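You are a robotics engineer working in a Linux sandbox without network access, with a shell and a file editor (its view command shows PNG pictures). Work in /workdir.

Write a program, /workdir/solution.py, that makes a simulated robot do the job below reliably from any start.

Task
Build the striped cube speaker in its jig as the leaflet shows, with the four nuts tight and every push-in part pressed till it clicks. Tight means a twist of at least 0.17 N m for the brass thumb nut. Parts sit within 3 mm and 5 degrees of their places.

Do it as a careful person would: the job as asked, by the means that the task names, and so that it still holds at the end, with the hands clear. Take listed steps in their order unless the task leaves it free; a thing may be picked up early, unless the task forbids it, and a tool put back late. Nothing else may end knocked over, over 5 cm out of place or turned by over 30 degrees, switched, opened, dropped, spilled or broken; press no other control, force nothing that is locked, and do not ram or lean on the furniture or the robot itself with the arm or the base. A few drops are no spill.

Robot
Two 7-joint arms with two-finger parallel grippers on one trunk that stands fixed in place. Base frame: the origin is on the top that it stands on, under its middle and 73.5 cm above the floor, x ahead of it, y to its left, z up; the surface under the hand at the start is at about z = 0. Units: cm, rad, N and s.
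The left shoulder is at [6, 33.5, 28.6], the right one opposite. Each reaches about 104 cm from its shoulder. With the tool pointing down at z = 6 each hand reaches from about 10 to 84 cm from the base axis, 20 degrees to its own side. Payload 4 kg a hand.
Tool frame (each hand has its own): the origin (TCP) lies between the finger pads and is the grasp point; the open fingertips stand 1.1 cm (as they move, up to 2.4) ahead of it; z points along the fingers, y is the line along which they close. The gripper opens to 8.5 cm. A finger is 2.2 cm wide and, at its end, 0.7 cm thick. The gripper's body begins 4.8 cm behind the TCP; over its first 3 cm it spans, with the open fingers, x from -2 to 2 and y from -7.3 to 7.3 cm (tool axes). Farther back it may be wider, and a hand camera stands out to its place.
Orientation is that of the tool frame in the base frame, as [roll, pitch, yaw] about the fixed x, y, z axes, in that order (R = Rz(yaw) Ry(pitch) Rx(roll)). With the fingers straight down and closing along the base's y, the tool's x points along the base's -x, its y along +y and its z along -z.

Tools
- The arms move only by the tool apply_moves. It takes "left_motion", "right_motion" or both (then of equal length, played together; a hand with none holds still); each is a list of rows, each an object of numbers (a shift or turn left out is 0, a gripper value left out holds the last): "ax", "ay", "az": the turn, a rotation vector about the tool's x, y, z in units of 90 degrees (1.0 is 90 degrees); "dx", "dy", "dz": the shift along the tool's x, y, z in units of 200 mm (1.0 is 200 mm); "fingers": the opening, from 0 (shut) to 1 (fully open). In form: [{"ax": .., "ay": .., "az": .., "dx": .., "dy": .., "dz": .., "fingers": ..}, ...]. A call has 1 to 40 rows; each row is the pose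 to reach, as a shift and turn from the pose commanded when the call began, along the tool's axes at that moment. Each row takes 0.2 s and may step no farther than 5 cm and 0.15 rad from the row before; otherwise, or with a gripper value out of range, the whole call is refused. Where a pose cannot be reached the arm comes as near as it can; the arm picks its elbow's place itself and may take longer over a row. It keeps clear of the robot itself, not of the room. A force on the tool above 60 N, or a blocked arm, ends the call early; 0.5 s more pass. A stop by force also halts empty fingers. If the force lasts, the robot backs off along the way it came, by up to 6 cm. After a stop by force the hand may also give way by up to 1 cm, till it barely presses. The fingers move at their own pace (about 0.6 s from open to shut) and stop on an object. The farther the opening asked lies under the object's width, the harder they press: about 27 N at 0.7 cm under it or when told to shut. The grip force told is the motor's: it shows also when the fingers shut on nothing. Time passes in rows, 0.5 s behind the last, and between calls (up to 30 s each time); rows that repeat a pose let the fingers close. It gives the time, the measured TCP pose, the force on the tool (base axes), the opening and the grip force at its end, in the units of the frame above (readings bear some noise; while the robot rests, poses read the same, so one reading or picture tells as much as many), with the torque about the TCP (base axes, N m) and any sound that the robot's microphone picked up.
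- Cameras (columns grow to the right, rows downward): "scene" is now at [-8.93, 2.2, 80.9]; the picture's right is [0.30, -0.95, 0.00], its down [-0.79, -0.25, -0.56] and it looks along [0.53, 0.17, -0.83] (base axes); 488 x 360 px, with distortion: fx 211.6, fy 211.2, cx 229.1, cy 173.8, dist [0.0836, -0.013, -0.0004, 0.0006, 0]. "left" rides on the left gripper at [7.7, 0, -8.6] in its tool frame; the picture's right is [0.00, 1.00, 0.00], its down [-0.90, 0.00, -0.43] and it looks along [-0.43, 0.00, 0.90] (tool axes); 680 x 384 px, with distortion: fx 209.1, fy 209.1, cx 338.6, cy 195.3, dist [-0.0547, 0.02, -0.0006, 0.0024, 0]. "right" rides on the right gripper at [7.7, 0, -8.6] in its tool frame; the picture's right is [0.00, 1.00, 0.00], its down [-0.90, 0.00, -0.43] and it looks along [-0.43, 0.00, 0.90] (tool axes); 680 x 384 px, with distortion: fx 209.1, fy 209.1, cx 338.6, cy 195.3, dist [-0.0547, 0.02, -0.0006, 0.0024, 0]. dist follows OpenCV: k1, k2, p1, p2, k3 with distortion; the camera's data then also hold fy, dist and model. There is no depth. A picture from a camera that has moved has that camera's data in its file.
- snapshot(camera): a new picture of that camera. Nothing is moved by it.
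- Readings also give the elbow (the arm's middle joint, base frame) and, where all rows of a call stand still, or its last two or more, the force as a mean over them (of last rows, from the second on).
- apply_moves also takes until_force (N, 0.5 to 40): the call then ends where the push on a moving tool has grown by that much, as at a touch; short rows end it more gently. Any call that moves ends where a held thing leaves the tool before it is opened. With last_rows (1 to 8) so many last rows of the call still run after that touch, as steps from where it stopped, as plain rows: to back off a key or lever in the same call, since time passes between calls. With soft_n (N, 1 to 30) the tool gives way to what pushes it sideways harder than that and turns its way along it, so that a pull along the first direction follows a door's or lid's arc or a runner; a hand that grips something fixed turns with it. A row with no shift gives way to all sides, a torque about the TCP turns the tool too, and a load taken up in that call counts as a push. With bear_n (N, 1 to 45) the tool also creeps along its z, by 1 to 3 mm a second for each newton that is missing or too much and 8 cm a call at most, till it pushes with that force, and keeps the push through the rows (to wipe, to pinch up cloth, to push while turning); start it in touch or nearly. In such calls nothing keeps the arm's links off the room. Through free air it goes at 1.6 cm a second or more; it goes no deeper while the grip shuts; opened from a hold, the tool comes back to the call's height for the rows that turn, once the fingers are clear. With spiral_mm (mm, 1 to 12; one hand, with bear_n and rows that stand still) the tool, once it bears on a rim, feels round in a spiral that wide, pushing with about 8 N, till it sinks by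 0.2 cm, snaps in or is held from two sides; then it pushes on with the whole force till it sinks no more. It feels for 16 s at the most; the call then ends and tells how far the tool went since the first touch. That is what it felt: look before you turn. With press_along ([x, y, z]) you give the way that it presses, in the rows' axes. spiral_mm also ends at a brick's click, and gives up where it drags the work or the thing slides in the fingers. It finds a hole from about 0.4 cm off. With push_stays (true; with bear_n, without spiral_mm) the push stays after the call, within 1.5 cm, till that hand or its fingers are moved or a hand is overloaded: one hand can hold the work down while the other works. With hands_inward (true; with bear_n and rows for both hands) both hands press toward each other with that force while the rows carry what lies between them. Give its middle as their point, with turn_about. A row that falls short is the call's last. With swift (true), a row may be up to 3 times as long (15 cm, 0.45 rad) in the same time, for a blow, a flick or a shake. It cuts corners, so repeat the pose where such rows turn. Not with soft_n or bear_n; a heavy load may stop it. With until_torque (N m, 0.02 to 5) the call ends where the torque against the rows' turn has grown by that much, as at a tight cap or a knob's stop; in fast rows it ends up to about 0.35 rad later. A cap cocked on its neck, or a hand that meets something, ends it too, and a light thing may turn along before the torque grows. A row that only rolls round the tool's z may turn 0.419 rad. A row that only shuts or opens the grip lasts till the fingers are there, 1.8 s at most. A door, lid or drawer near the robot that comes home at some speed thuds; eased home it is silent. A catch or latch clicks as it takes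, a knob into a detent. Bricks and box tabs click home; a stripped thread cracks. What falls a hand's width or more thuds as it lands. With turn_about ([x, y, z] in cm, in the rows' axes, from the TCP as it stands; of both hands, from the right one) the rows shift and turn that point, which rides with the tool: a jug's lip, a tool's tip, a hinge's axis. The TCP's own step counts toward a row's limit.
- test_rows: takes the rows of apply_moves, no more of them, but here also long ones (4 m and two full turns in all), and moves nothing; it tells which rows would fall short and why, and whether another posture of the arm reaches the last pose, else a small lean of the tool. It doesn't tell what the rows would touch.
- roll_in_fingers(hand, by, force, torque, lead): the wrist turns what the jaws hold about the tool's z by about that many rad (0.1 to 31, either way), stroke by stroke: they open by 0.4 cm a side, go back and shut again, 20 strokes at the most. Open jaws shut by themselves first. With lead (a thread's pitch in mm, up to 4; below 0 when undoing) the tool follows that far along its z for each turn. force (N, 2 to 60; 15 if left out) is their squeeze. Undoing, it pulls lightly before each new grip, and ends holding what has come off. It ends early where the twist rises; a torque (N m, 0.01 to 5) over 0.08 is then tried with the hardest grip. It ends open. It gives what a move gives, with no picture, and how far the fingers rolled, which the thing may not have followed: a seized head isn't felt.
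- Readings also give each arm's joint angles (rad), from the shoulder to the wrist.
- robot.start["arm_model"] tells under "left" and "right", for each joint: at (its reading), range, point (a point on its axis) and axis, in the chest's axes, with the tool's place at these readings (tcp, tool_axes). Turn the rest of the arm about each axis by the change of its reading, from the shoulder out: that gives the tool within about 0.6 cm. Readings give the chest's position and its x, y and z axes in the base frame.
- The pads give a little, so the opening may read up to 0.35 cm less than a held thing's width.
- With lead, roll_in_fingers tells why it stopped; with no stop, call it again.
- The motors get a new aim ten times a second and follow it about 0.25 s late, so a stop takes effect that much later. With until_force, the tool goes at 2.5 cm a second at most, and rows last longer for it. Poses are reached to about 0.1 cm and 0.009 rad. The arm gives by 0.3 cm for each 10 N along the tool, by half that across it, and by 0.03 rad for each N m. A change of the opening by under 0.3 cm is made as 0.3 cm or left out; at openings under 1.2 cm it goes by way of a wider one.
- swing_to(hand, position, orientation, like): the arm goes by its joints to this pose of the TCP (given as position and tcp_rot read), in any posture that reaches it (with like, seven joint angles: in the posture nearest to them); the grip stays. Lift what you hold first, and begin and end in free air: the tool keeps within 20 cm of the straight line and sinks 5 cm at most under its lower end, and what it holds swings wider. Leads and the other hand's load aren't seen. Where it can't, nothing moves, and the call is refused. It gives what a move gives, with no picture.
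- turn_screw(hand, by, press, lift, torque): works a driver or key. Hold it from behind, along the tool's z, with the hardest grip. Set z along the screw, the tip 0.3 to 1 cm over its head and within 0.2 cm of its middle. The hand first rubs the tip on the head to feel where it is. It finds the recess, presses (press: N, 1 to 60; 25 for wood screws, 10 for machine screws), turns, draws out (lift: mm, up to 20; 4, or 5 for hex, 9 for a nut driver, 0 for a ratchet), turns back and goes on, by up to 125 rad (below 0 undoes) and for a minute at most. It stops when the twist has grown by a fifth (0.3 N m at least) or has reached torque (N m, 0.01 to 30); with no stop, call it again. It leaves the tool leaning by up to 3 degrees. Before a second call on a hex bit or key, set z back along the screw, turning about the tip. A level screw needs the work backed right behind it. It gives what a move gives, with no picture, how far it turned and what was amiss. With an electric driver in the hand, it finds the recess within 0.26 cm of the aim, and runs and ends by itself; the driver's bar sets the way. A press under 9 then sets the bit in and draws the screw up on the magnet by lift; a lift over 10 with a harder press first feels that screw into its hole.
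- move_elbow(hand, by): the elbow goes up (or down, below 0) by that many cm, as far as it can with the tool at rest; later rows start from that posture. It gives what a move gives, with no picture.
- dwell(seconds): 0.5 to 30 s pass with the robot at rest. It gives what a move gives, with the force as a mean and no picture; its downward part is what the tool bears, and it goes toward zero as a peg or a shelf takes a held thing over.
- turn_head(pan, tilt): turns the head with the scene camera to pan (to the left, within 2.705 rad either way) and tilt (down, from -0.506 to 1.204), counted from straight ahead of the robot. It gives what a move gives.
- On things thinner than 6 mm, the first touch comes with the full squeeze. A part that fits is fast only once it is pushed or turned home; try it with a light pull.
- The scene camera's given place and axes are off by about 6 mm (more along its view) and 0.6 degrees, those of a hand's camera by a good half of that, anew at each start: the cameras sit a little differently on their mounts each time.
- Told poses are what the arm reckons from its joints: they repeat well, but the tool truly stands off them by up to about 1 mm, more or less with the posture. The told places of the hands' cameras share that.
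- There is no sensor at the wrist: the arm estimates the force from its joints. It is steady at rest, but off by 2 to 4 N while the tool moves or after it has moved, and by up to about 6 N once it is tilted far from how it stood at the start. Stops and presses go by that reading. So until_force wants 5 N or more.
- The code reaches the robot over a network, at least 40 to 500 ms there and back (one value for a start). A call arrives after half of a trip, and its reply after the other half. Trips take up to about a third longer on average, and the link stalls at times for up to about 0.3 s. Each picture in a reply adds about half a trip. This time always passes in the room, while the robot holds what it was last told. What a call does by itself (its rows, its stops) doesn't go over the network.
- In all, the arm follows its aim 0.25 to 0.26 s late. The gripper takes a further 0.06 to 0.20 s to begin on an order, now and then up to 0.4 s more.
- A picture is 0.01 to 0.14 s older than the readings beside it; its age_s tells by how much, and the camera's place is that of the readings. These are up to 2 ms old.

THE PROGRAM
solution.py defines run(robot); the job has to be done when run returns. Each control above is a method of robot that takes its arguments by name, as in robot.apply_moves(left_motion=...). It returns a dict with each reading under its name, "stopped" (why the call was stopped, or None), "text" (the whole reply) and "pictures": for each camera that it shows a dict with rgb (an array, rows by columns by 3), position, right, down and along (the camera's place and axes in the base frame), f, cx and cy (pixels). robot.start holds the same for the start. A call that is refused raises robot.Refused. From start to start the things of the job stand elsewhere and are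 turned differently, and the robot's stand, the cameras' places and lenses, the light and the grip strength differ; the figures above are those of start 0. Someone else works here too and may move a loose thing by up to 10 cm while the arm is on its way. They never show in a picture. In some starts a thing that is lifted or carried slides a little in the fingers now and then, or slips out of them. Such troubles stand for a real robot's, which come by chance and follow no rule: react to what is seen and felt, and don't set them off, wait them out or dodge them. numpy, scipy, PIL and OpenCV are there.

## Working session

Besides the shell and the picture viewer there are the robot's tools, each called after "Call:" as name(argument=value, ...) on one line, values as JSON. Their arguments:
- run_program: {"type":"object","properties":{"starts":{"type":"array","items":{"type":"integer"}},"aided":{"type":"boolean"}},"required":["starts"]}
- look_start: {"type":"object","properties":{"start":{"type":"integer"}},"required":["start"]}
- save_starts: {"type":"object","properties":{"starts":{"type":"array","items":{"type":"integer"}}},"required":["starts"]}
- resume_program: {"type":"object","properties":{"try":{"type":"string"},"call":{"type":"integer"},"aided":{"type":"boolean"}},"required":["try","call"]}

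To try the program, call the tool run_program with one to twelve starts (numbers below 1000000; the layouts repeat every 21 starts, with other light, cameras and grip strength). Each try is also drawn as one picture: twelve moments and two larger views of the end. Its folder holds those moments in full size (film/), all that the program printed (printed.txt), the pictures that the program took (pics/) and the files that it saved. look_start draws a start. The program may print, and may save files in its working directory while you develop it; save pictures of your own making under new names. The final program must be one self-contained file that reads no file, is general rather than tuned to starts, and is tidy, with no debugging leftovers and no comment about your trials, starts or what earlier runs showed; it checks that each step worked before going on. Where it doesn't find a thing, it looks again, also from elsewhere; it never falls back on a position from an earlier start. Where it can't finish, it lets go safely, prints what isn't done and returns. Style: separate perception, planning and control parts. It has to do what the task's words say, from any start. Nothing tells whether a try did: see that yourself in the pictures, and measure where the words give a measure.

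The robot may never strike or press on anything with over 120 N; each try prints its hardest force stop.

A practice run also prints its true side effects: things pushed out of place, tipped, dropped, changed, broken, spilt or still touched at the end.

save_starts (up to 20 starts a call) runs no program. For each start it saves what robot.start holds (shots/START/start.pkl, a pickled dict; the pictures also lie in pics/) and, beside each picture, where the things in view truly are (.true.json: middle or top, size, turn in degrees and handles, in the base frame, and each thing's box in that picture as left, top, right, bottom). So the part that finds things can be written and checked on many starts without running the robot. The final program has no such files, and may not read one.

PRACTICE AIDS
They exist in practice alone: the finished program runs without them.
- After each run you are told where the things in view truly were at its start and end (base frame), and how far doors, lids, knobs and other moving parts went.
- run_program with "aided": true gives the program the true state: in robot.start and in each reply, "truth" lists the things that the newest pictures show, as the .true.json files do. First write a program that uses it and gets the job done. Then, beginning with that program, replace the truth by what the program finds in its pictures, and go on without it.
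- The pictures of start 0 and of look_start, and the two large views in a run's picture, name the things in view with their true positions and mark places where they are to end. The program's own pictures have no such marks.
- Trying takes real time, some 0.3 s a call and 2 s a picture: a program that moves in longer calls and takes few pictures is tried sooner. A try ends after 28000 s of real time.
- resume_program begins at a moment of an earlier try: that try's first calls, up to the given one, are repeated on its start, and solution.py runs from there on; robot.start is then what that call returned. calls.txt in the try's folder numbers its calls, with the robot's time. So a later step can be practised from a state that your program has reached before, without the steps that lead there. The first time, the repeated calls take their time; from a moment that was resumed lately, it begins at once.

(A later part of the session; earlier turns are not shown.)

```bash
cd /workdir && cat src/25_steps* src/30_view* src/32_detect* src/34_fit*
```

```text
@dataclass
class Step:
    """One part of the leaflet: its spot in the frame of its host, which is the last plate put on,
    the height over that seat at which it first meets something, and how it is made fast."""
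    kind: Kind
    spot: tuple
    entry: float
    fixing: str = "laid"


LEAFLET = [
    Step(AMPLIFIER, (-2.6, 0, 1.0), 0.6, "pushed"),
    Step(BATTERY, (2.6, 0, 1.0), 0.6, "pushed"),
    Step(FELT, (0, 2.3, 1.6), 1.6),
    Step(PORT, (0, -2.6, 1.0), 0.6, "pushed"),
    Step(BIRCH_RING, (0, 0, 1.6), ROD_TOP - 1.6),
    Step(WALNUT_RING, (0, 0, 1.9), ROD_TOP - 3.5),
    Step(BIRCH_RING, (0, 0, 1.9), ROD_TOP - 5.4),
    Step(WALNUT_RING, (0, 0, 1.9), ROD_TOP - 7.3),
    Step(BOARD, (0, 0, 1.9), ROD_TOP - 9.2),
    Step(DRIVER, (0, 0, -1.2), 2.8),
    Step(FRONT, (0, 0, 1.6), ROD_TOP - 10.8),
    *(Step(NUT, (*spot, 1.2), ROD_TOP - 12.0, "screwed") for spot in ROD_SPOTS),
    Step(BUTTON, (0, 4.6, 1.2), 0.8, "pushed"),
    Step(KNOB, (-4.6, 0, 1.2), 0.8, "pushed"),
    Step(KNOB, (4.6, 0, 1.2), 0.8, "pushed"),
    Step(TWEETER, (0, -4.5, 0.8), 0.4, "pushed"),
    Step(GRILLE, (0, 0, 0.9), 0.3, "pushed"),
]
# ======================================================================================
# Perception: pictures of the hand camera.
# ======================================================================================

TABLE_X, TABLE_Y = (4.0, 116.0), (-2.0, 44.0)
UNSEEN = -1000.0


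class Camera:
    """What all pictures share: where the camera is told to be on the hand, how it truly sits
    against that, and the table's colour."""

    def __init__(self):
        self.in_tool = CAMERA_IN_TOOL
        self.mount = np.eye(4)
        self.table_colour = None


class View:
    """One picture with its camera pose and a mask of the pixels that the hand hides."""

    def __init__(self, camera, picture, reading, opening):
        self.camera, self.reading = camera, reading
        self.rgb = np.asarray(picture["rgb"], np.float32)
        self.focal = np.array([picture["f"], picture["fy"]])
        self.middle = np.array([picture["cx"], picture["cy"]])
        self.distortion = picture["dist"]
        axes = np.array([picture["right"], picture["down"], picture["along"]]).T
        self.told = pose_of(picture["position"], Rotation.from_matrix(axes).as_rotvec())
        self.opening = opening
        self.hidden = self._hand_mask()
        self.tone = self._tones()

    @property
    def pose(self):
        return self.told @ self.camera.mount

    @property
    def tool(self):
        """The tool's pose, finer than the arm's own reading of it."""
        return self.told @ inverse(self.camera.in_tool)

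    @property
    def eye(self):
        return self.pose[:3, 3]

    def project(self, points, pose=None):
        """Pixel coordinates of points in the base frame; far outside where they can't be seen."""
        local = apply(inverse(self.pose if pose is None else pose), points)
        depth = np.maximum(local[..., 2], 1e-3)
        x, y = local[..., 0] / depth, local[..., 1] / depth
        k1, k2, p1, p2, k3 = self.distortion
        r2 = np.minimum(x * x + y * y, 6.0)
        scale = 1 + r2 * (k1 + r2 * (k2 + r2 * k3))
        u = x * scale + 2 * p1 * x * y + p2 * (r2 + 2 * x * x)
        v = y * scale + 2 * p2 * x * y + p1 * (r2 + 2 * y * y)
        pixels = np.stack([u, v], -1) * self.focal + self.middle
        pixels[r2 >= 6.0] = UNSEEN
        return pixels

    def shows(self, pixels):
        """Whether these pixels lie in the picture and clear of the hand."""
        rows, columns = self.hidden.shape
        u, v = np.round(pixels[..., 0]).astype(int), np.round(pixels[..., 1]).astype(int)
        return ~self.hidden[np.clip(v, 0, rows - 1), np.clip(u, 0, columns - 1)]

    @staticmethod
    def sample(image, pixels, how=cv2.INTER_LINEAR):
        """The image's values at a two-dimensional array of pixel coordinates."""
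        return cv2.remap(image, pixels.astype(np.float32), None, how)

    def silhouette(self, part):
        """A mask of the pixels that the part covers."""
        def outline(points):
            mask, pixels = np.zeros(self.hidden.shape, np.uint8), self.project(apply(part.pose, points))
            pixels = pixels[pixels[:, 0] != UNSEEN]
            if len(pixels) > 2:
                cv2.fillConvexPoly(mask, cv2.convexHull(np.round(pixels).astype(np.int32)), 1)
            return mask
        kind = part.kind
        mask = outline(np.vstack([kind.outline, kind.outline + kind.height * UP]))
        if kind.hole:
            mask &= ~(outline(circle(kind.hole, 0)[:, :3]) & outline(circle(kind.hole, kind.height)[:, :3]))
        return mask

    def _hand_mask(self):
        mask = np.zeros(self.rgb.shape[:2], np.uint8)
        to_camera = inverse(self.camera.in_tool @ self.camera.mount)
        for hull in finger_hulls(self.opening):
            local = apply(to_camera, hull)
            pixels = local[:, :2] / local[:, 2:] * self.focal + self.middle
            cv2.fillConvexPoly(mask, cv2.convexHull(np.round(pixels).astype(np.int32)), 1)
        mask[-45:] = mask[:2] = mask[:, :2] = mask[:, -2:] = 1
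        return cv2.dilate(mask, np.ones((5, 5), np.uint8)).astype(bool)

    def _tones(self):
        """Per pixel: lightness, redness and blueness as log ratios to the green table's."""
        logs = np.log(self.rgb + 10)
        grid = corners(np.arange(*TABLE_X, 0.7), np.arange(*TABLE_Y, 0.7), [0])
        pixels = self.project(grid)
        pixels = pixels[self.shows(pixels)].astype(int)
        seen = logs[pixels[:, 1], pixels[:, 0]]
        green = seen[(seen[:, 1] > seen[:, 0] + 0.08) & (seen[:, 1] > seen[:, 2] - 0.03)]
        if len(green) > 150 or self.camera.table_colour is None:
            self.camera.table_colour = np.median(green, axis=0)
        r, g, b = np.moveaxis(logs - self.camera.table_colour, -1, 0)
        return np.stack([(r + g + b) / 3, r - g, b - g], -1).astype(np.float32)
# ======================================================================================
# Perception: finding parts by the colours of their top faces, seen from above.
# ======================================================================================

CELL = 0.2
ANY = (-9, 9)
TONES = {  # ranges of lightness, redness and blueness
    "table": ((-1.2, 0.7), (-0.3, 0.11), (-0.3, 0.14)),
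    "birch": ((0.15, 9), (0.1, 0.62), (-0.6, 0.1)),
    "walnut": ((-1.4, 0.2), (0.31, 0.85), (-0.6, 0.12)),
    "brass": (ANY, (0.15, 0.68), (-9, -0.28)),
    "orange": (ANY, (0.62, 9), (-9, -0.1)),
    "red": (ANY, (0.9, 9), (-0.15, 9)),
    "blue": (ANY, (-9, 0.15), (0.24, 9)),
    "grey": (ANY, (0.11, 0.36), (-0.02, 0.35)),
    "pale": ((0.25, 9), (0.05, 0.38), (-0.04, 0.3)),
}


def likeness(tones, name):
    """From 0 to 1: how well each tone fits the named colour."""
    low, high = np.array(TONES[name], np.float32).T
    return np.clip(np.minimum(tones - low, high - tones) / (0.2, 0.08, 0.08) + 0.5, 0, 1).min(-1)


class TopView:
    """The views laid over one another on level planes, so that top faces come out sharp."""

    def __init__(self, views, xs=TABLE_X, ys=TABLE_Y, floor=0.0):
        self.views, self.floor = views, floor
        self.x, self.y = np.meshgrid(np.arange(*xs, CELL), np.arange(*ys, CELL))
        self.layers, self.maps = {}, {}
        self.open = [np.uint8(~view.hidden) for view in views]
        self.taken = []

    def set_aside(self, part):
        """Leaves out of account all that a known part covers."""
        self.taken.append(part)
        self.maps.clear()
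        for view, mask in zip(self.views, self.open):
            mask &= ~view.silhouette(part)

    def layer(self, z):
        if z not in self.layers:
            points = np.stack([self.x, self.y, np.full_like(self.x, self.floor + z)], -1)
            self.layers[z] = []
            for view in self.views:
                pixels, sight = view.project(points), view.eye - points
                distance = norm(sight, -1)
                weight = np.clip(sight[..., 2] / distance - 0.5, 0, 1) * (25 / distance) ** 2
                self.layers[z].append((view.sample(view.tone, pixels), pixels, weight.astype(np.float32)))
        return [(tones, weight * View.sample(mask, pixels, cv2.INTER_NEAREST))
                for (tones, pixels, weight), mask in zip(self.layers[z], self.open)]

    def share(self, z, tone):
        """The share of the views in which each cell has that colour; and whether it is seen."""
        if (z, tone) not in self.maps:
            layer = self.layer(z)
            total = sum(weight for _, weight in layer)
            hits = sum(likeness(tones, tone) * weight for tones, weight in layer)
            self.maps[z, tone] = (hits / (total + 1e-9)).astype(np.float32), (total > 0.01).astype(np.float32)
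        return self.maps[z, tone]

    def scores(self, kind):
        """For each cell the best score of the kind standing there, and its yaw."""
        span = np.arange(-np.ceil((kind.radius + 2.2) / CELL), np.ceil((kind.radius + 2.2) / CELL) + 1) * CELL
        x, y = np.meshgrid(span, span)
        yaws = np.arange(-0.5, 0.5, 1 / 16) * min(kind.period, PI / 2 if kind.half[0] == kind.half[1] else PI)
        best, best_yaw = np.zeros(self.x.shape), np.zeros(self.x.shape)
        for yaw in yaws if kind.period else [0.0]:
            score = np.ones(self.x.shape)
            for region, tone, present in kind.looks:
                if tone == "table" and self.floor > 0:
                    continue
                kernel = region(x * np.cos(yaw) + y * np.sin(yaw), y * np.cos(yaw) - x * np.sin(yaw)).astype(np.float32)
                kernel /= kernel.sum()
                share, seen = self.share(kind.height, tone)
                hits, seen = (cv2.filter2D(layer, -1, kernel, borderType=cv2.BORDER_CONSTANT) for layer in (share, seen))
                mean = np.clip((hits if present else seen - hits) / np.maximum(seen, 0.6), 0, 1)
                score *= mean
            best_yaw[score > best] = yaw
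            best = np.maximum(best, score)
        return best, best_yaw

    def covered(self, part, margin):
        local = apply(inverse(part.pose), np.stack([self.x, self.y, 0 * self.x], -1))
        return outline_distance(part.kind, local) < margin

    def find(self, kind, count, least=0.15):
        """The best places for up to `count` parts of this kind, clear of the known parts."""
        score, yaw = self.scores(kind)
        found = []
        for part in self.taken:
            score[self.covered(part, 0.7 * min(kind.half))] = 0
        while len(found) < count and score.max() > least:
            cell = np.unravel_index(score.argmax(), score.shape)
            found.append(Part(kind, flat_pose(self.x[cell], self.y[cell], self.floor, yaw[cell]), score[cell]))
            score[self.covered(found[-1], 0.7 * min(kind.half))] = 0
        return found


def colour_share(part, views, tone=None):
    """How much of the part's top face has this colour, or its own, in the views; 0 if it isn't in them."""
    region, own_tone, _ = part.kind.looks[0]
    grid = corners(*[np.linspace(-1, 1, 21) * half for half in part.kind.half], [part.kind.height])
    points = apply(part.pose, grid[region(grid[:, 0], grid[:, 1])])
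    hits = []
    for view in views:
        pixels = view.project(points)
        hits += list(likeness(view.sample(view.tone, pixels[None])[0], tone or own_tone)[view.shows(pixels)])
    return np.sum(hits) / max(len(hits), 0.3 * len(points))
# ======================================================================================
# Perception: exact poses, by fitting the parts' edges to the pictures.
# ======================================================================================

# How far a pose may be off beforehand: shifts along and turns about its own x, y, z.
LYING = (1.0, 1.0, 0.003, 0.0003, 0.0003, 0.3)
FREE = (0.5, 0.5, 0.5, 0.1, 0.1, 0.1)
UPRIGHT = (0.3, 0.3, 0.3, 0.003, 0.003, 0.1)
SLIDING = (0.01, 0.01, 0.4, 0.003, 0.003, 0.01)
FIXED = (1e-5,) * 6
LOOSE_MOUNT = (0.5, 0.5, 0.5, 0.01, 0.01, 0.01)


def visible_edges(view, part):
    """The edge points that face the camera: in space, in the picture, and their normals there."""
    pose = part.pose
    edges = part.edges(apply(inverse(pose), view.eye))
    points = apply(pose, edges[:, :3])
    pixels = view.project(points)
    sight = view.eye - points
    keep = view.shows(pixels) & (np.sum(edges[:, 6:] @ pose[:3, :3].T * sight, 1) > 0.12 * norm(sight, 1))
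    points, pixels = points[keep], pixels[keep]
    along = view.project(points + 0.01 * edges[keep, 3:6] @ pose[:3, :3].T) - pixels
    return points, pixels, along[:, ::-1] * (1, -1) / (norm(along, 1)[:, None] + 1e-12)


def edge_offsets(view, pixels, normals, reach):
    """How far along each normal the picture has an edge, in pixels; NaN where it has none."""
    steps = np.arange(-reach - 1, reach + 1.01, 0.5)
    profile = view.sample(view.rgb, pixels[:, None] + steps[:, None] * normals[:, None], cv2.INTER_CUBIC)
    slope, steps = norm(profile[:, 2:] - profile[:, :-2], 2), steps[2:-2]
    before, here, after = slope[:, :-2], slope[:, 1:-1], slope[:, 2:]
    merit = ((here >= after) & (here > before) & (here > 5)) * np.sqrt(here) * np.exp(-0.5 * (steps / reach) ** 2)
    pick = np.arange(len(pixels)), merit.argmax(1)
    bend = np.minimum(before[pick] - 2 * here[pick] + after[pick], -1e-6)
    return np.where(merit[pick] > 0, steps[pick[1]] + 0.25 * (before[pick] - after[pick]) / bend, np.nan)


def edge_equations(view, part, reach):
    """Weighted linear equations in a small move of the part (6) and of the camera mount (6)."""
    points, pixels, normals = visible_edges(view, part)
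    if len(points) < 6:
        return np.zeros((0, 12)), np.zeros(0)
    offsets = np.nan_to_num(edge_offsets(view, pixels, normals, reach), nan=99.0)
    gradient = np.stack([np.sum((view.project(points + 0.01 * axis) - pixels) * normals, 1) / 0.01
                         for axis in np.eye(3)], 1)
    columns = []
    for frame, sign in ((part.pose, 1), (view.pose, -1)):
        columns += [sign * gradient @ frame[:3, :3], sign * np.cross(points - frame[:3, 3], gradient) @ frame[:3, :3]]
    weights = (offsets < 99) / np.sqrt(1 + (offsets / (0.3 * reach)) ** 2) / 0.7
    return np.hstack(columns) * weights[:, None], offsets * weights


def fit_poses(parts, views, slack=LYING, reaches=(3, 2, 1.5, 1.5), mount_slack=FIXED):
    """Moves the parts, and the camera mount as far as it has slack, onto the edges in the views."""
    camera = views[0].camera
    stiffness = 1 / np.array([*slack] * len(parts) + [*mount_slack]) ** 2
    moved = np.zeros(len(stiffness))
    for reach in np.repeat(reaches, 2):
        normal, pull = np.diag(stiffness), -stiffness * moved
        for index, part in enumerate(parts):
            unknowns = np.r_[6 * index:6 * index + 6, -6:0]
            for view in views:
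                rows, offsets = edge_equations(view, part, reach)
                normal[np.ix_(unknowns, unknowns)] += rows.T @ rows
                pull[unknowns] += rows.T @ offsets
        step = np.linalg.solve(normal, pull)
        moved += step
        for part, move in zip(parts, step.reshape(-1, 6)):
            part.pose = part.pose @ pose_of(move[:3], move[3:])
        camera.mount = camera.mount @ pose_of(step[-6:-3], step[-3:])


def agreement(part, views, within=0.7):
    """The share of the visible edge points that lie on an edge of the pictures."""
    hits = []
    for view in views:
        _, pixels, normals = visible_edges(view, part)
        if len(pixels):
            hits += list(abs(edge_offsets(view, pixels, normals, 1.5)) < within)
    return np.sum(hits) / max(len(hits), 0.25 * len(part.kind.edges))


def settle_on_edges(part, views, span=0.72, step=0.12):
    """Tries all level shifts within the span and takes the one with most edge under the outline."""
    shifts = corners(*[np.arange(-span, span + step / 2, step)] * 2, [0])
    merit = np.zeros(len(shifts))
    for view in views:
        points, _, normals = visible_edges(view, part)
        if len(points):
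            pixels = view.project(points + shifts[:, None])
            slope = norm(view.sample(view.rgb, pixels + 0.6 * normals) - view.sample(view.rgb, pixels - 0.6 * normals), 2)
            merit += np.sum(slope / (slope + 25), 1)
    part.pose = shifted(part.pose, shifts[merit.argmax()])


def refine_lying(part, views, quarters=True):
    """Fits a part that lies level, and returns how well the pictures then agree with it.
    With `quarters` it is also open which side of a square part is which."""
    views = [view for view in views if off_plumb(view, part.pose) < 1.0]
    if not views:
        return 0.0
    turns = {PI: (0, -0.12, 0.12), 2 * PI: np.arange(4 if quarters else 1) * PI / 2}.get(part.kind.period, [0])
    options = [Part(part.kind, part.pose @ flat_pose(0, 0, 0, turn)) for turn in turns]
    for option in options:
        settle_on_edges(option, views)
        fit_poses([option], views)
        option.score = agreement(option, views)
    best = max(options, key=lambda option: option.score)
    part.pose = best.pose
    return best.score


def off_plumb(view, pose):
    sight = view.eye - pose[:3, 3]
    return np.arctan2(norm(sight[:2]), sight[2])


def recognise(top_view, kind, count):
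    """Up to `count` parts of this kind for which both the colours and the edges fit."""
    found = top_view.find(kind, count + 6)
    found = [part for rank, part in enumerate(found) if rank < count or part.score > 0.4 * found[count - 1].score]
    for part in found:
        edges = refine_lying(part, top_view.views)
        part.score *= edges * (edges > kind.clarity)
    return sorted((part for part in found if part.score > 0.1), key=lambda part: -part.score)[:count]
```

```bash
cd /workdir && cat src/40_scene* src/50_reach* 
```

```text
# ======================================================================================
# Perception: what is known of the bench.
# ======================================================================================

PLATES = [kind for kind in KIT if kind.half[0] == HALF_PLATE]


class Scene:
    """built: the parts in the jig, from the base up.  loose: the others, the latest finds first."""

    def __init__(self):
        self.camera = Camera()
        self.built, self.loose = [], []

    @property
    def host(self):
        """The topmost plate in the jig, from which the next seat is measured."""
        return [part for part in self.built if part.kind in PLATES][-1]

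    def seat(self, step):
        return self.host.pose @ pose_of(step.spot)

    def obstacles(self, without=None):
        return np.vstack([np.zeros((0, 3))] + [part.top for part in self.built + self.loose if part is not without])

    def unbuilt(self, kind):
        return KIT[kind] - sum(part.kind is kind for part in self.built)

    def lying(self, kind):
        return [part for part in self.loose if part.kind is kind]

    def missing(self, kind):
        return max(self.unbuilt(kind) - len(self.lying(kind)), 0)

    def forget(self, *parts):
        self.loose = [part for part in self.loose if part not in parts]

    def add_built(self, part):
        self.built.append(part)
        if not self.unbuilt(part.kind):
            self.forget(*self.lying(part.kind))

    def calibrate(self, views):
        """Finds the base and the plates, and fits the camera's mount to them.  False without a base."""
        self.camera.in_tool = mean_pose([inverse(view.reading) @ view.told for view in views])
        top_view, plates = TopView(views), []
        for kind in PLATES:
            plates += top_view.find(kind, KIT[kind], least=0.08)
            top_view.taken = plates
        if len(plates) < 3 or plates[0].kind is not BASE:
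            return False
        fit_poses(plates, views, reaches=(8, 6, 4, 3), mount_slack=LOOSE_MOUNT)
        plates = [part for part in plates if refine_lying(part, views) > 0.4 or part.kind is BASE]
        fit_poses(plates, views, reaches=(2, 1.5), mount_slack=LOOSE_MOUNT)
        self.built, self.loose = plates[:1], plates[1:]
        return agreement(self.host, views) > 0.4

    def discover(self, views, kinds=KIT, around=None, span=14, shelf=None):
        """Looks for the parts of these kinds whose places aren't known: on the table, or on top of a shelf."""
        region = (TABLE_X, TABLE_Y)
        if around is not None:
            region = [np.clip(np.clip(middle, *limits) + np.array([-span, span]), *limits)
                      for middle, limits in zip(around[:2, 3], np.array(region))]
        floor = shelf.pose[2, 3] + shelf.kind.height if shelf else 0.0
        top_view = TopView(views, *region, floor)
        for part in self.built + self.loose:
            if part.pose[2, 3] + part.kind.height > floor + 0.3:
                top_view.set_aside(part)
        for kind in filter(self.missing, kinds):
            for part in recognise(top_view, kind, self.missing(kind)):
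                self.loose.insert(0, part)
                top_view.set_aside(part)

    def discover_on_plates(self, views, kind, around):
        """Looks for a part of this kind that has come to lie on a plate near this place."""
        for shelf in [self.host] + [part for part in self.loose if part.kind in PLATES]:
            if self.missing(kind) and gap_between(shelf.pose, around) < 20:
                self.discover(views, [kind], shelf.pose, HALF_PLATE + 2, shelf)

    def confirm(self, part, views):
        """Refits a loose part and checks on its neighbours; looks afresh for those that have left their places."""
        trial = part.at(part.pose)
        if not isinstance(part, Fallen):
            refine_lying(trial, views, quarters=False)
        gone = [other for other in self.loose if other is not part and gap_between(other.pose, part.pose) < 16
                and colour_share(other, views, "table") > 0.45]
        if is_shown(trial, views):
            part.pose = trial.pose
        else:
            gone.append(part)
        if gone:
            dbg('gone', [(p.kind.name, p.pose[:2, 3].round(1).tolist()) for p in gone], agreement(trial, views), colour_share(trial, views, "table"))  #dbg
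            self.forget(*gone)
            self.discover(views, [kind for kind in KIT if any(other.kind is kind for other in gone)], part.pose)
        return part in self.loose


def is_shown(part, views, least=0.45):
    """Whether the views show the part's edges at its pose, and not the bare table."""
    return agreement(part, views) > least and colour_share(part, views, "table") < 0.35


def refit(part, views, slack, reaches=(5, 3, 2, 1.5)):
    """A copy of the part, moved onto the edges in the views."""
    copy = part.at(part.pose)
    fit_poses([copy], views, slack, reaches)
    return copy


def as_gripped(part, grasp, view):
    """The part on which the fingers have just closed, where the view shows it; None if it isn't there."""
    between = view.tool @ inverse(grasp)
    if isinstance(part, Fallen):
        return part.at(between)
    gripped = refit(part.at(flat_pose(*between[:2, 3], part.pose[2, 3], yaw_of(between))), [view], LYING)
    dbg('take', part.kind.name, 'off', (inverse(view.tool) @ gripped.pose - inverse(grasp))[:3, 3], 'agree', agreement(gripped, [view]), colour_share(gripped, [view], "table"), 'w', view.opening, truth_of(gripped))  #dbg
    return gripped if is_shown(gripped, [view], 0.35) else None


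def track(part, view):
    """The held part where the view shows it: where it was expected, unless another pose fits clearly better."""
    stayed = refit(part, [view], FREE, (1.5,)) if part.kind.hole else part
    moved = refit(part, [view], FREE if part.kind.hole else SLIDING)
    gain = agreement(moved, [view]) - agreement(stayed, [view])
    return moved if gain > (0.12 if part.kind.hole else 0.2) else stayed


def misfit(part, seat):
    """How far the part is from its seat: sideways, upward and in tilt."""
    local = inverse(seat) @ part.pose
    spots = np.array([(x, y, 0) for x, y in ROD_SPOTS]) if part.kind.hole else part.kind.outline * bool(part.kind.period)
    return norm((apply(local, spots) - spots)[:, :2], 1).max(), local[2, 3], tilt_of(local)


def is_seated(part, seat):
    sideways, upward, tilt = misfit(part, seat)
    return sideways < 0.35 and upward < (0.25 if part.kind.radius > 2.7 else 0.45) and tilt < 0.06
# ======================================================================================
# Planning: what the left arm reaches, and its ways through free space.
# ======================================================================================

SHOULDER = np.array([6.0, 33.5, 28.6])
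UPPER_ARM, FOREARM, WRIST_TO_TCP = 42.08, 31.43, 31.0
NEAREST, EASY_REACH, FARTHEST = 25.5, 72.0, 73.2  # of the wrist from the shoulder
COLUMN_RADIUS = 6.0
LEAFLET_SIDE = -0.5  # the leaflets stand to the right of this y


def wrist_of(tool):
    return tool[:3, 3] - WRIST_TO_TCP * tool[:3, 2] - SHOULDER


def posture(tool):
    """The joint angles that reach this pose with the elbow up."""
    wrist = wrist_of(tool)
    azimuth = np.arctan2(wrist[1], wrist[0])
    elbow = np.arccos(np.clip((wrist @ wrist - UPPER_ARM ** 2 - FOREARM ** 2) / (2 * UPPER_ARM * FOREARM), -1, 1))
    lift = np.arctan2(norm(wrist[:2]), wrist[2]) - np.arctan2(FOREARM * np.sin(elbow), UPPER_ARM + FOREARM * np.cos(elbow))
    rest = (flat_pose(0, 0, 0, azimuth) @ pose_of(turn=(0, lift + elbow, 0))).T @ tool
    twist = wrap(np.arctan2(rest[1, 2], rest[0, 2]), PI)
    rest = flat_pose(0, 0, 0, -twist) @ rest
    return np.array([-azimuth, lift, 0, elbow, twist, np.arctan2(rest[0, 2], rest[2, 2]),
                     np.arctan2(-rest[1, 0], -rest[1, 1])])


def reachable(tool, farthest=EASY_REACH):
    joints = posture(tool)
    return (NEAREST <= norm(wrist_of(tool)) <= farthest and abs(joints[4]) < 1.2 and abs(joints[5]) < 1.95
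            and abs(joints[6]) < 2.8 and polar(tool)[3] > -1.52 * PI)


def comfortable(tool):
    """Whether the pose is well away from the trunk, from the wrist's stop and from where the wrist may turn over."""
    joints = posture(tool)
    return (joints[0] < 1.2 and joints[3] < 2.4 and joints[5] > 0.25 and abs(joints[6]) < 2.4
            and abs(polar(tool)[3] + joints[0] + PI) < 2.5)


def within_reach(tool):
    """The pose, leaned about its TCP by the least that brings it into easy reach."""
    yaw, lean = yaw_and_lean(tool)
    outward = (tool[:2, 3] - SHOULDER[:2]) / norm(tool[:2, 3] - SHOULDER[:2])
    for extra in np.arange(0, 1, 0.02):
        leaned = tool_pose(tool[:3, 3], yaw, lean + extra * outward * np.sign(norm(wrist_of(tool)) - 50))
        if NEAREST <= norm(wrist_of(leaned)) <= EASY_REACH and wrist_of(leaned)[:2] @ outward > 12:
            break
    return leaned


def polar(tool):
    """Coordinates in which a straight way keeps the wrist in reach and its last joint in range."""
    wrist = wrist_of(tool)
    azimuth = np.arctan2(wrist[1], wrist[0])
    yaw, lean = yaw_and_lean(tool)
    return np.array([norm(wrist[:2]), azimuth, tool[2, 3], azimuth - (azimuth - yaw) % (2 * PI), *lean])


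def arc_between(start, goal):
    """The way from start to goal round the shoulder, as a function of its share from 0 to 1."""
    first, last = polar(start), polar(goal)

    def pose_at(share):
        radius, azimuth, z, yaw, *lean = first + share * (last - first)
        tool = tool_pose((0, 0, z), yaw, lean)
        tool[:2, 3] = SHOULDER[:2] + radius * np.array([np.cos(azimuth), np.sin(azimuth)]) + WRIST_TO_TCP * tool[:2, 2]
        return tool
    return pose_at


def line_between(start, goal):
    step = inverse(start) @ goal
    return lambda share: start @ pose_of(share * step[:3, 3], share * turn_of(step))


def column_planes(hull, up):
    """The faces of a hull and all that lies over it, scaled so that they tell level distances."""
    planes = np.unique(ConvexHull(np.vstack([hull, hull + 40 * up])).equations.round(5), axis=0)
    return planes / np.maximum(norm(np.cross(planes[:, :3], up), 1), 0.05)[:, None]


@lru_cache(maxsize=512)
def hand_planes(opening, up):
    return [column_planes(hull, np.array(up)) for hull in hand_hulls(opening)]


def clearance(tool, opening, obstacles, load=None):
    """The level gap that the hand, and its load, keeps from the obstacles when it comes down to this pose."""
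    local = apply(inverse(tool), obstacles)
    local = local[(abs(local[:, :2]) < 16).all(1)]
    local = np.vstack([local.T, np.ones(len(local))])
    bodies = hand_planes(round(opening, 2), tuple(tool[2, :3].round(2)))
    if load is not None:
        bodies = bodies + [column_planes(load, tool[2, :3])]
    return min((planes @ local).max(0).min(initial=9.0) for planes in bodies)


def fits_room(tool, opening):
    """Whether the hand keeps off the table, the leaflets and the arm's own column."""
    hulls = [apply(tool, hull) for hull in hand_hulls(opening)]
    points = np.vstack(hulls)
    low = points[points[:, 2] < 30]
    return (np.vstack(hulls[2:])[:, 2].min() > 0.4 and low[:, 1].min(initial=9) > LEAFLET_SIDE
            and norm(low[:, :2] - SHOULDER[:2], 1).min(initial=9) > COLUMN_RADIUS)


def route(start, goal, opening, obstacles, load=None):
    """Ways up, across and down, no higher than it takes to pass over the obstacles.
    A load is carried low for as long as it can be."""
    def passes(tool):
        return (clearance(shifted(tool, -1.0 * UP), opening, obstacles, load) > 0.8
                and (load is None or apply(tool, load)[:, 2].min() > 0.5))

    def crossing(z):
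        """The level way at this height, and the share of it that is clear."""
        ends = [end if end[2, 3] == z and norm(wrist_of(end)) < FARTHEST else
                within_reach(shifted(end, (z - end[2, 3]) * UP)) for end in (start, goal)]
        way, shares = arc_between(*ends), np.linspace(0, 1, 26)
        blocked = (index for index, share in enumerate(shares) if not passes(way(share)))
        return way, shares[max(next(blocked, len(shares)) - 1, 0)]

    for top in np.arange(max(start[2, 3], goal[2, 3]), 40, 1.5):
        high, clear = crossing(top)
        if clear == 1:
            break
    stations, best_saving = [high(0)], 1.5
    for z in np.arange(start[2, 3] + 1, top - 3, 1.5) if load is not None else ():
        low, clear = crossing(z)
        share = clear - 1.5 / max(gap_between(start, goal), 1)
        if share * (top - z) > best_saving:
            stations, best_saving = [low(0), low(share), high(share)], share * (top - z)
    stations = [start, *stations, high(1), goal]
    return [arc_between(*pair) for pair in zip(stations, stations[1:])]
```

```bash
cd /workdir && cat src/52_grasp* src/54_righting*
```

```text
# ======================================================================================
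# Planning: how to take hold of a part so that it can also be put where it belongs.
# ======================================================================================

PICK_SLACK, RELEASE_SLACK = 1.0, 0.5  # by how much the fingers stand wider than the part
LEANS = (0, 0.1, 0.2, 0.3, 0.45, 0.6, 0.75, 0.9, 1.0)
LEAST_GAP, GOOD_GAP = 0.1, 0.7
SHALLOW = 0.55  # the slim ends of the fingers are this long


@dataclass
class Transfer:
    """grasp: the tool's pose in the part's frame.  goal: the part's pose when it is let go."""
    grasp: np.ndarray
    goal: np.ndarray
    merit: float


def grasps(kind, lean, tip_height, lengthwise=False):
    """Tool poses in the part's frame, leaned about the line along which the fingers close."""
    tip_z = max(tip_height, 0.25 + FINGER_HALF_WIDTH * np.sin(lean))
    ahead = (kind.height - tip_z + FINGER_HALF_WIDTH * np.sin(lean)) * np.tan(lean) / 2
    if kind.hole:
        turns, sides = np.arange(4) * PI / 2, np.array([1, -1]) * (kind.hole + HALF_PLATE) / 2
    elif kind.period:
        turns, sides = (0, PI) if lengthwise else (-PI / 2, PI / 2), [0]
    else:
        turns, sides = np.arange(24) * PI / 12, [0]
    tips = [flat_pose(0, 0, 0, turn) @ tool_pose((sign * ahead, side, tip_z), 0, (sign * lean, 0))
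            for turn in turns for side in sides for sign in ((1, -1) if lean else (1,))]
    return [tip @ pose_of((0, 0, -tip_reach(grip_width(kind, tip)))) for tip in tips]


def grip_width(kind, grasp):
    """How wide the part is between the fingers."""
    sizes = [kind.width, kind.width if kind.hole else 2 * kind.half[1], kind.height]
    return sizes[abs(grasp[:3, 1]).argmax()]


def equal_turns(kind):
    """Turns of a part that make no difference to the speaker."""
    return np.arange(-12, 12) * PI / 12 if not kind.period else np.arange(-2, 2) * PI / 2 if kind.period < PI else [0.0]


def pose_merit(tool, opening, obstacles, farthest=EASY_REACH):
    """Higher for more room round the hand and an easier posture; None where it can't go."""
    if not (reachable(tool, farthest) and fits_room(tool, opening)):
        return None
    gap = clearance(tool, opening, obstacles)
    return min(gap, GOOD_GAP) + 0.03 * min(gap, 3) - 0.03 * abs(polar(tool)[3] + 2.6) if gap > LEAST_GAP else None


def possible_picks(part, lean, obstacles):
    """Pairs of merit and grasp.  Shallow and lengthwise grips, for parts that are hemmed in, count for less."""
    kind = part.kind
    choices = [(0, grasps(kind, lean, kind.tip_height))]
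    if not kind.hole and not lean:
        choices.append((1, grasps(kind, 0, kind.height - SHALLOW)))
    if kind.period == PI and lean < 0.35:
        choices.append((0.3, grasps(kind, lean, 0, lengthwise=True)))
    merits = [(pose_merit(part.pose @ grasp, grip_width(kind, grasp) + PICK_SLACK, obstacles), cost, grasp)
              for cost, choice in choices for grasp in choice]
    return [(merit - cost, grasp) for merit, cost, grasp in merits if merit is not None]


def plan_transfer(part, seat, obstacles):
    """The best way to bring the part from where it lies to its seat in one grip, or None."""
    kind, options = part.kind, []
    known = {}

    def place_merit(tool, width):
        key = (tool.round(3) + 0.0).tobytes()
        if key not in known:
            known[key] = pose_merit(tool, width + RELEASE_SLACK, obstacles, FARTHEST)
        return known[key]

    for lean in LEANS[:3] if kind.hole else LEANS[:1]:
        for merit, grasp in possible_picks(part, lean, obstacles):
            for turn in equal_turns(kind):
                for drop in (0.0, 0.4, 0.8, 1.2) if kind.hole else (0.0,):
                    goal = seat @ flat_pose(0, 0, drop, turn)
                    placing = place_merit(goal @ grasp, grip_width(kind, grasp))
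                    if placing is not None:
                        swing = abs(polar(goal @ grasp)[3] - polar(part.pose @ grasp)[3])
                        cost = 3 * lean + 0.2 * drop + 0.01 * swing + 0.3 * abs(turn) * bool(kind.period)
                        options.append(Transfer(grasp, goal, merit + placing - cost))
    return max(options, key=lambda option: option.merit, default=None)


def plan_press(part, obstacles):
    """The tool's pose with the fingertips on top of the part, or None if there is no room."""
    kind = part.kind
    tip_height = kind.height + tip_reach(kind.tender) - tip_reach(kind.width)
    tools = [part.pose @ grasp for grasp in grasps(kind, 0, tip_height)]
    merits = [(pose_merit(tool, kind.tender, obstacles, FARTHEST), tool) for tool in tools]
    return max((pair for pair in merits if pair[0] is not None), key=lambda pair: pair[0], default=(0, None))[1]


def free_spots(part, obstacles, shelves=()):
    """Poses for this part on the open table, the nearest first; then those on top of the shelves."""
    spots = corners(np.arange(20, 90, 2.0), np.arange(8, 35.1 - max(part.kind.half), 1.5), [0])
    spots = spots[norm(spots[:, :2] - SHOULDER[:2], 1) > NEAREST + 3]
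    yaws = [0.0, PI / 2, -PI / 2] if part.kind.hole else [0.0 if part.kind.period else yaw_of(part.pose)]
    margin = 1.0 if part.kind.hole else 2.8
    for yaw in yaws:
        for spot in spots[np.argsort(norm(spots - part.pose[:3, 3], 1))]:
            pose = flat_pose(*spot, yaw)
            if outline_distance(part.kind, apply(inverse(pose), obstacles)).min() > margin:
                yield pose
    for shelf in shelves:
        yield flat_pose(*shelf.pose[:2, 3], shelf.kind.height, 0.0)


def plan_staging(part, seat, obstacles, shelves):
    """A way to move the part, with a leaning hand if need be, to where it can be gripped for its seat;
    without a seat, just to an open place."""
    kind, options, roomy = part.kind, [], 0
    picks = [(merit - lean, grasp) for lean in LEANS for merit, grasp in possible_picks(part, lean, obstacles)]
    picks = sorted(picks, key=lambda pair: -pair[0])[:6]
    for pose in free_spots(part, obstacles, shelves) if picks else ():
        placings = [(merit, pose_merit(pose @ grasp, grip_width(kind, grasp) + PICK_SLACK, obstacles), grasp)
                    for merit, grasp in picks]
        placings = [placing for placing in placings if placing[1] is not None]
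        if not placings:
            continue
        merit, placing, grasp = max(placings, key=lambda placing: placing[0] + placing[1])
        onward = Transfer(grasp, pose, 0) if seat is None else plan_transfer(Part(kind, pose), seat, obstacles)
        if onward:
            cost = 0.01 * gap_between(pose, part.pose) + pose[2, 3]
            options.append(Transfer(grasp, pose, merit + placing + onward.merit - cost))
            roomy += placing > 0.5
        if roomy > (25 if kind.hole else 2):
            break
    return max(options, key=lambda option: option.merit, default=None)


def plan_clearing(scene, part, seat):
    """Which part to move first, and how, when this one can't be gripped for its seat where it lies:
    the part itself, or else a neighbour that is in the way."""
    shelves = [shelf for shelf in scene.lying(BOARD) if shelf is not part]
    staging = plan_staging(part, seat, scene.obstacles(part), shelves)
    gaps = {other: outline_distance(other.kind, apply(inverse(other.pose), part.top)).min()
            for other in scene.loose if other is not part}
    neighbours = sorted((other for other in gaps if gaps[other] < 3), key=gaps.get)
    while neighbours and not staging:
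        part = neighbours.pop(0)
        staging = plan_staging(part, None, scene.obstacles(part), ())
    return part, staging


def viewpoint(x, y, z, yaw, lean=(0, 0)):
    return within_reach(tool_pose((x, y, z), yaw, lean))


SURVEY = [(30, 24, 22, -PI / 2), (50, 24, 22, -PI / 2), (68, 22, 22, -PI / 2), (80, 20, 22, -PI, (0.5, 0)),
          (62, 18, 20, -PI), (52, 16, 19, -0.8), (45, 26, 19, -1.5 * PI), (42, 16, 19, -PI), (30, 12, 22, -PI / 2),
          (26, 20, 22, -PI), (24, 33, 18, -1.45 * PI)]
SURVEY_SHIFTS = [(0, 0, 0), (4, 3, -2), (-3, 1, -3)]


def survey_viewpoints(number):
    """Tool poses from which the camera takes in the whole bench; other ones for each survey in turn."""
    shift = SURVEY_SHIFTS[number % len(SURVEY_SHIFTS)]
    return [viewpoint(*np.add(place[:3], shift), *place[3:]) for place in SURVEY]


def viewpoints_round(pose, aside=0.0):
    """Tool poses from which the camera looks down on this place and its surroundings."""
    x, y, z = pose[:3, 3]
    y, height = np.clip(y, 9, 37) + aside, max(18.5, z + 9)
    return [viewpoint(max(x - 3 - aside, 20), y, height, -PI), viewpoint(max(x - aside, 22), y + 1, height, -PI / 2)]


def viewpoints_close(place, height, obstacles):
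    """Tool poses from which the camera looks at this place from all sides, as near as there is room."""
    for yaw in (-0.8, -2.1, -3.4, -4.7):
        tool = viewpoint(*(place + (-6.5 * np.cos(yaw), -6.5 * np.sin(yaw), height)), yaw)
        for _ in range(30):
            if not fits_room(tool, FULL_OPENING):
                tool = viewpoint(*(tool[:3, 3] + (tool[1, 3] > 15, tool[1, 3] <= 15, 0)), yaw)
            elif clearance(shifted(tool, -1.5 * UP), FULL_OPENING, obstacles) < 1:
                tool = viewpoint(*(tool[:3, 3] + UP), yaw)
            else:
                yield tool
                break
# ======================================================================================
# Planning: how to stand a fallen part up again, by a quarter turn at a time.
# ======================================================================================

STEEPEST = 1.05  # lean of the hand
NOTCH = PI / 16
ATTITUDES = np.array([tool_pose((0, 0, 0), 0, lean) for lean in
                      [(k * NOTCH, 0) for k in range(-4, 6)] + [(0, k * NOTCH) for k in (-4, -2, 2, 4)]])
SAFE_TILT = 0.42  # as a share of the slope at which a part tips over
HIGHEST_DROP = 0.5
ROOMY = 0.45


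def holds(kind):
    """Frames at the points where the fingers can meet the part; they close along y."""
    low, high = kind.solids[0][:, 2].min(), kind.solids[0][:, 2].max()
    by_faces = pose_of(turn=(PI / 2, 0, 0))
    if kind.hole:
        wall = pose_of((0, (kind.hole + HALF_PLATE) / 2, kind.height / 2))
        return [flat_pose(0, 0, 0, turn) @ wall @ way for turn in np.arange(4) * PI / 2 for way in (np.eye(4), by_faces)]
    if kind.period:
        frames = [flat_pose(0, 1.0 * side, (low + high) / 2, PI / 2) for side in (0, -1, 1)]
        frames += [flat_pose(0.5 * side, 0, (low + high) / 2) for side in (0, -1, 1)]
    else:
        frames = [flat_pose(0, 0, z, turn) for z in np.linspace(low + 0.3, high - 0.3, 3) for turn in np.arange(8) * PI / 8]
    return frames + [pose_of(kind.middle) @ by_faces] * (not kind.tender)


@lru_cache(maxsize=None)
def all_round_grasps(kind):
    """Tool poses in the part's frame from every side, and for each how much less sure it is than a full grip."""
    found, costs = [], []
    for hold in holds(kind):
        reach = tip_reach(grip_width(kind, hold))
        for angle, camera_side in corners(np.arange(32) * NOTCH, (0, PI), [0])[:, :2]:
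            aim = hold @ pose_of(turn=(0, angle, 0)) @ flat_pose(0, 0, 0, camera_side)
            if apply(inverse(aim), kind.bulk)[:, 2].min() > -5:
                for aside, depth in corners((0, -0.6, 0.6), (0.8, 0.3), [0])[:, :2]:
                    found.append(aim @ pose_of((aside, 0, depth - reach)))
                    costs.append(0.3 * abs(aside) + 0.6 * (0.8 - depth) + 0.15 * norm(hold[:3, 3] - kind.middle) * (not kind.hole))
    return np.array(found), np.array(costs)


def way_of_lying(kind, ups):
    """For directions of up in the part's frame: how many quarter turns from upright it comes to rest,
    and how near it is to tipping another way, from 0 to 1."""
    sideways = abs(ups[..., :2]) if kind.period else norm(ups[..., :2], -1)[..., None] * (1, 0)
    slopes = np.concatenate([sideways, abs(ups[..., 2:])], -1) / (*kind.half, kind.height / 2)
    turns = np.where(slopes.argmax(-1) < 2, 1, np.where((ups[..., 2] > 0) | kind.reversible, 0, 2))
    slopes.sort(-1)
    return turns, slopes[..., 1] / slopes[..., 2]


def hand_over(kind, grasps, ups):
    """How far the hand stands above the part's lowest point, for each grasp with its direction of up."""
    widths = np.array([grip_width(kind, grasp) for grasp in grasps])
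    lowest = np.sum(grasps[:, :3, 3] * ups, -1) - (ups @ np.vstack(kind.solids).T).min(-1)
    for width in set(widths):
        hulls = finger_hulls(width) + hand_hulls(width + PICK_SLACK)[2:]
        margins = np.concatenate([np.full(len(hull), 0.35 * (index >= 8)) for index, hull in enumerate(hulls)])
        in_tool = np.einsum("gij,...gi->...gj", grasps[widths == width, :3, :3], ups[..., widths == width, :])
        lowest[..., widths == width] += (in_tool @ np.vstack(hulls).T - margins).min(-1)
    return lowest


def easy_merit(kind, pose, grasp, obstacles):
    tool = pose @ grasp
    return comfortable(tool) and pose_merit(tool, grip_width(kind, grasp) + PICK_SLACK, obstacles) or -1


def turnings(part, obstacles, most_turns=2, least_merits=(ROOMY, 0)):
    """Pairs of a grasp that the hand can reach and an attitude in which to set the part down, with the
    quarter turns that are then still wanting and the height of the drop; the most promising first."""
    kind, up = part.kind, part.pose[2, :3]
    grasps, costs = all_round_grasps(kind)
    leans = np.arccos(np.clip(-grasps[:, :3, 2] @ up, -1, 1))
    grasps, costs = grasps[leans < STEEPEST], (costs + 0.3 * leans)[leans < STEEPEST]
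    clear = hand_over(kind, grasps, np.tile(up, (len(grasps), 1))) > 0.15
    grasps, costs = grasps[clear], costs[clear]
    ups = np.einsum("gij,aj->agi", grasps[:, :3, :3], ATTITUDES[:, 2, :3])
    turns, tilts = way_of_lying(kind, ups)
    drops = np.maximum(0.1 - hand_over(kind, grasps, ups), 0)
    costs = costs + 10 * turns + 1.5 * tilts + 1.5 * drops + 0.3 * np.arccos(-ATTITUDES[:, 2, 2:3])
    costs[(tilts > SAFE_TILT) | (drops > HIGHEST_DROP) | (turns > most_turns)] = np.inf
    merits = {}
    for least in least_merits:
        for attitude, index in zip(*np.unravel_index(np.argsort(costs, None)[:np.isfinite(costs).sum()], costs.shape)):
            grasp = grasps[index]
            if index not in merits:
                merits[index] = easy_merit(kind, part.pose, grasp, obstacles)
            if merits[index] > least:
                yield grasp, ATTITUDES[attitude], turns[attitude, index], drops[attitude, index]


def on_table(kind, pose, height=0.0):
    """The pose moved up or down till the part's lowest point is at this height."""
    return shifted(pose, (height - apply(pose, np.vstack(kind.solids))[:, 2].min()) * UP)


def settled(kind, pose):
    """The pose in which a part comes to rest when it is let go on the table."""
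    up = pose[2, :3]
    if way_of_lying(kind, up)[0] != 1:
        side = up * UP
    else:
        side = up * (1, 1, 0) if not kind.period else up * np.eye(3)[(abs(up[:2]) / kind.half).argmax()]
    tip = pose_of(kind.middle, Rotation.align_vectors([up], [side])[0].as_rotvec()) @ pose_of(-kind.middle)
    return on_table(kind, pose @ tip)


def plan_righting(part, obstacles):
    """A way to set the part down on the open table, upright or else so that it can be turned further; or None."""
    kind = part.kind
    spots = list(free_spots(part, obstacles))
    spots = spots[::1 + len(spots) // 14]
    for grasp, attitude, turns, drop in islice(turnings(part, obstacles), 30):
        lying = attitude @ inverse(grasp)
        lying = on_table(kind, shifted(lying, -apply(lying, kind.middle)), drop)
        goals = [flat_pose(*spot[:2, 3], 0, yaw) @ lying for spot in spots
                 for yaw in np.arange(0, 2 * PI, PI / 2 if kind.hole else PI / 6)]
        ranked = []
        for goal in goals:
            merit = easy_merit(kind, goal, grasp, obstacles)
            if merit > ROOMY:
                ranked.append(Transfer(grasp, goal, merit - 0.2 * abs(posture(goal @ grasp)[4]) - 0.005 * gap_between(goal, part.pose)))
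        for option in sorted(ranked, key=lambda option: -option.merit)[:20]:
            if not turns or any(turnings(Fallen(kind, settled(kind, option.goal)), obstacles, turns - 1, [ROOMY])):
                return option
    return None
```

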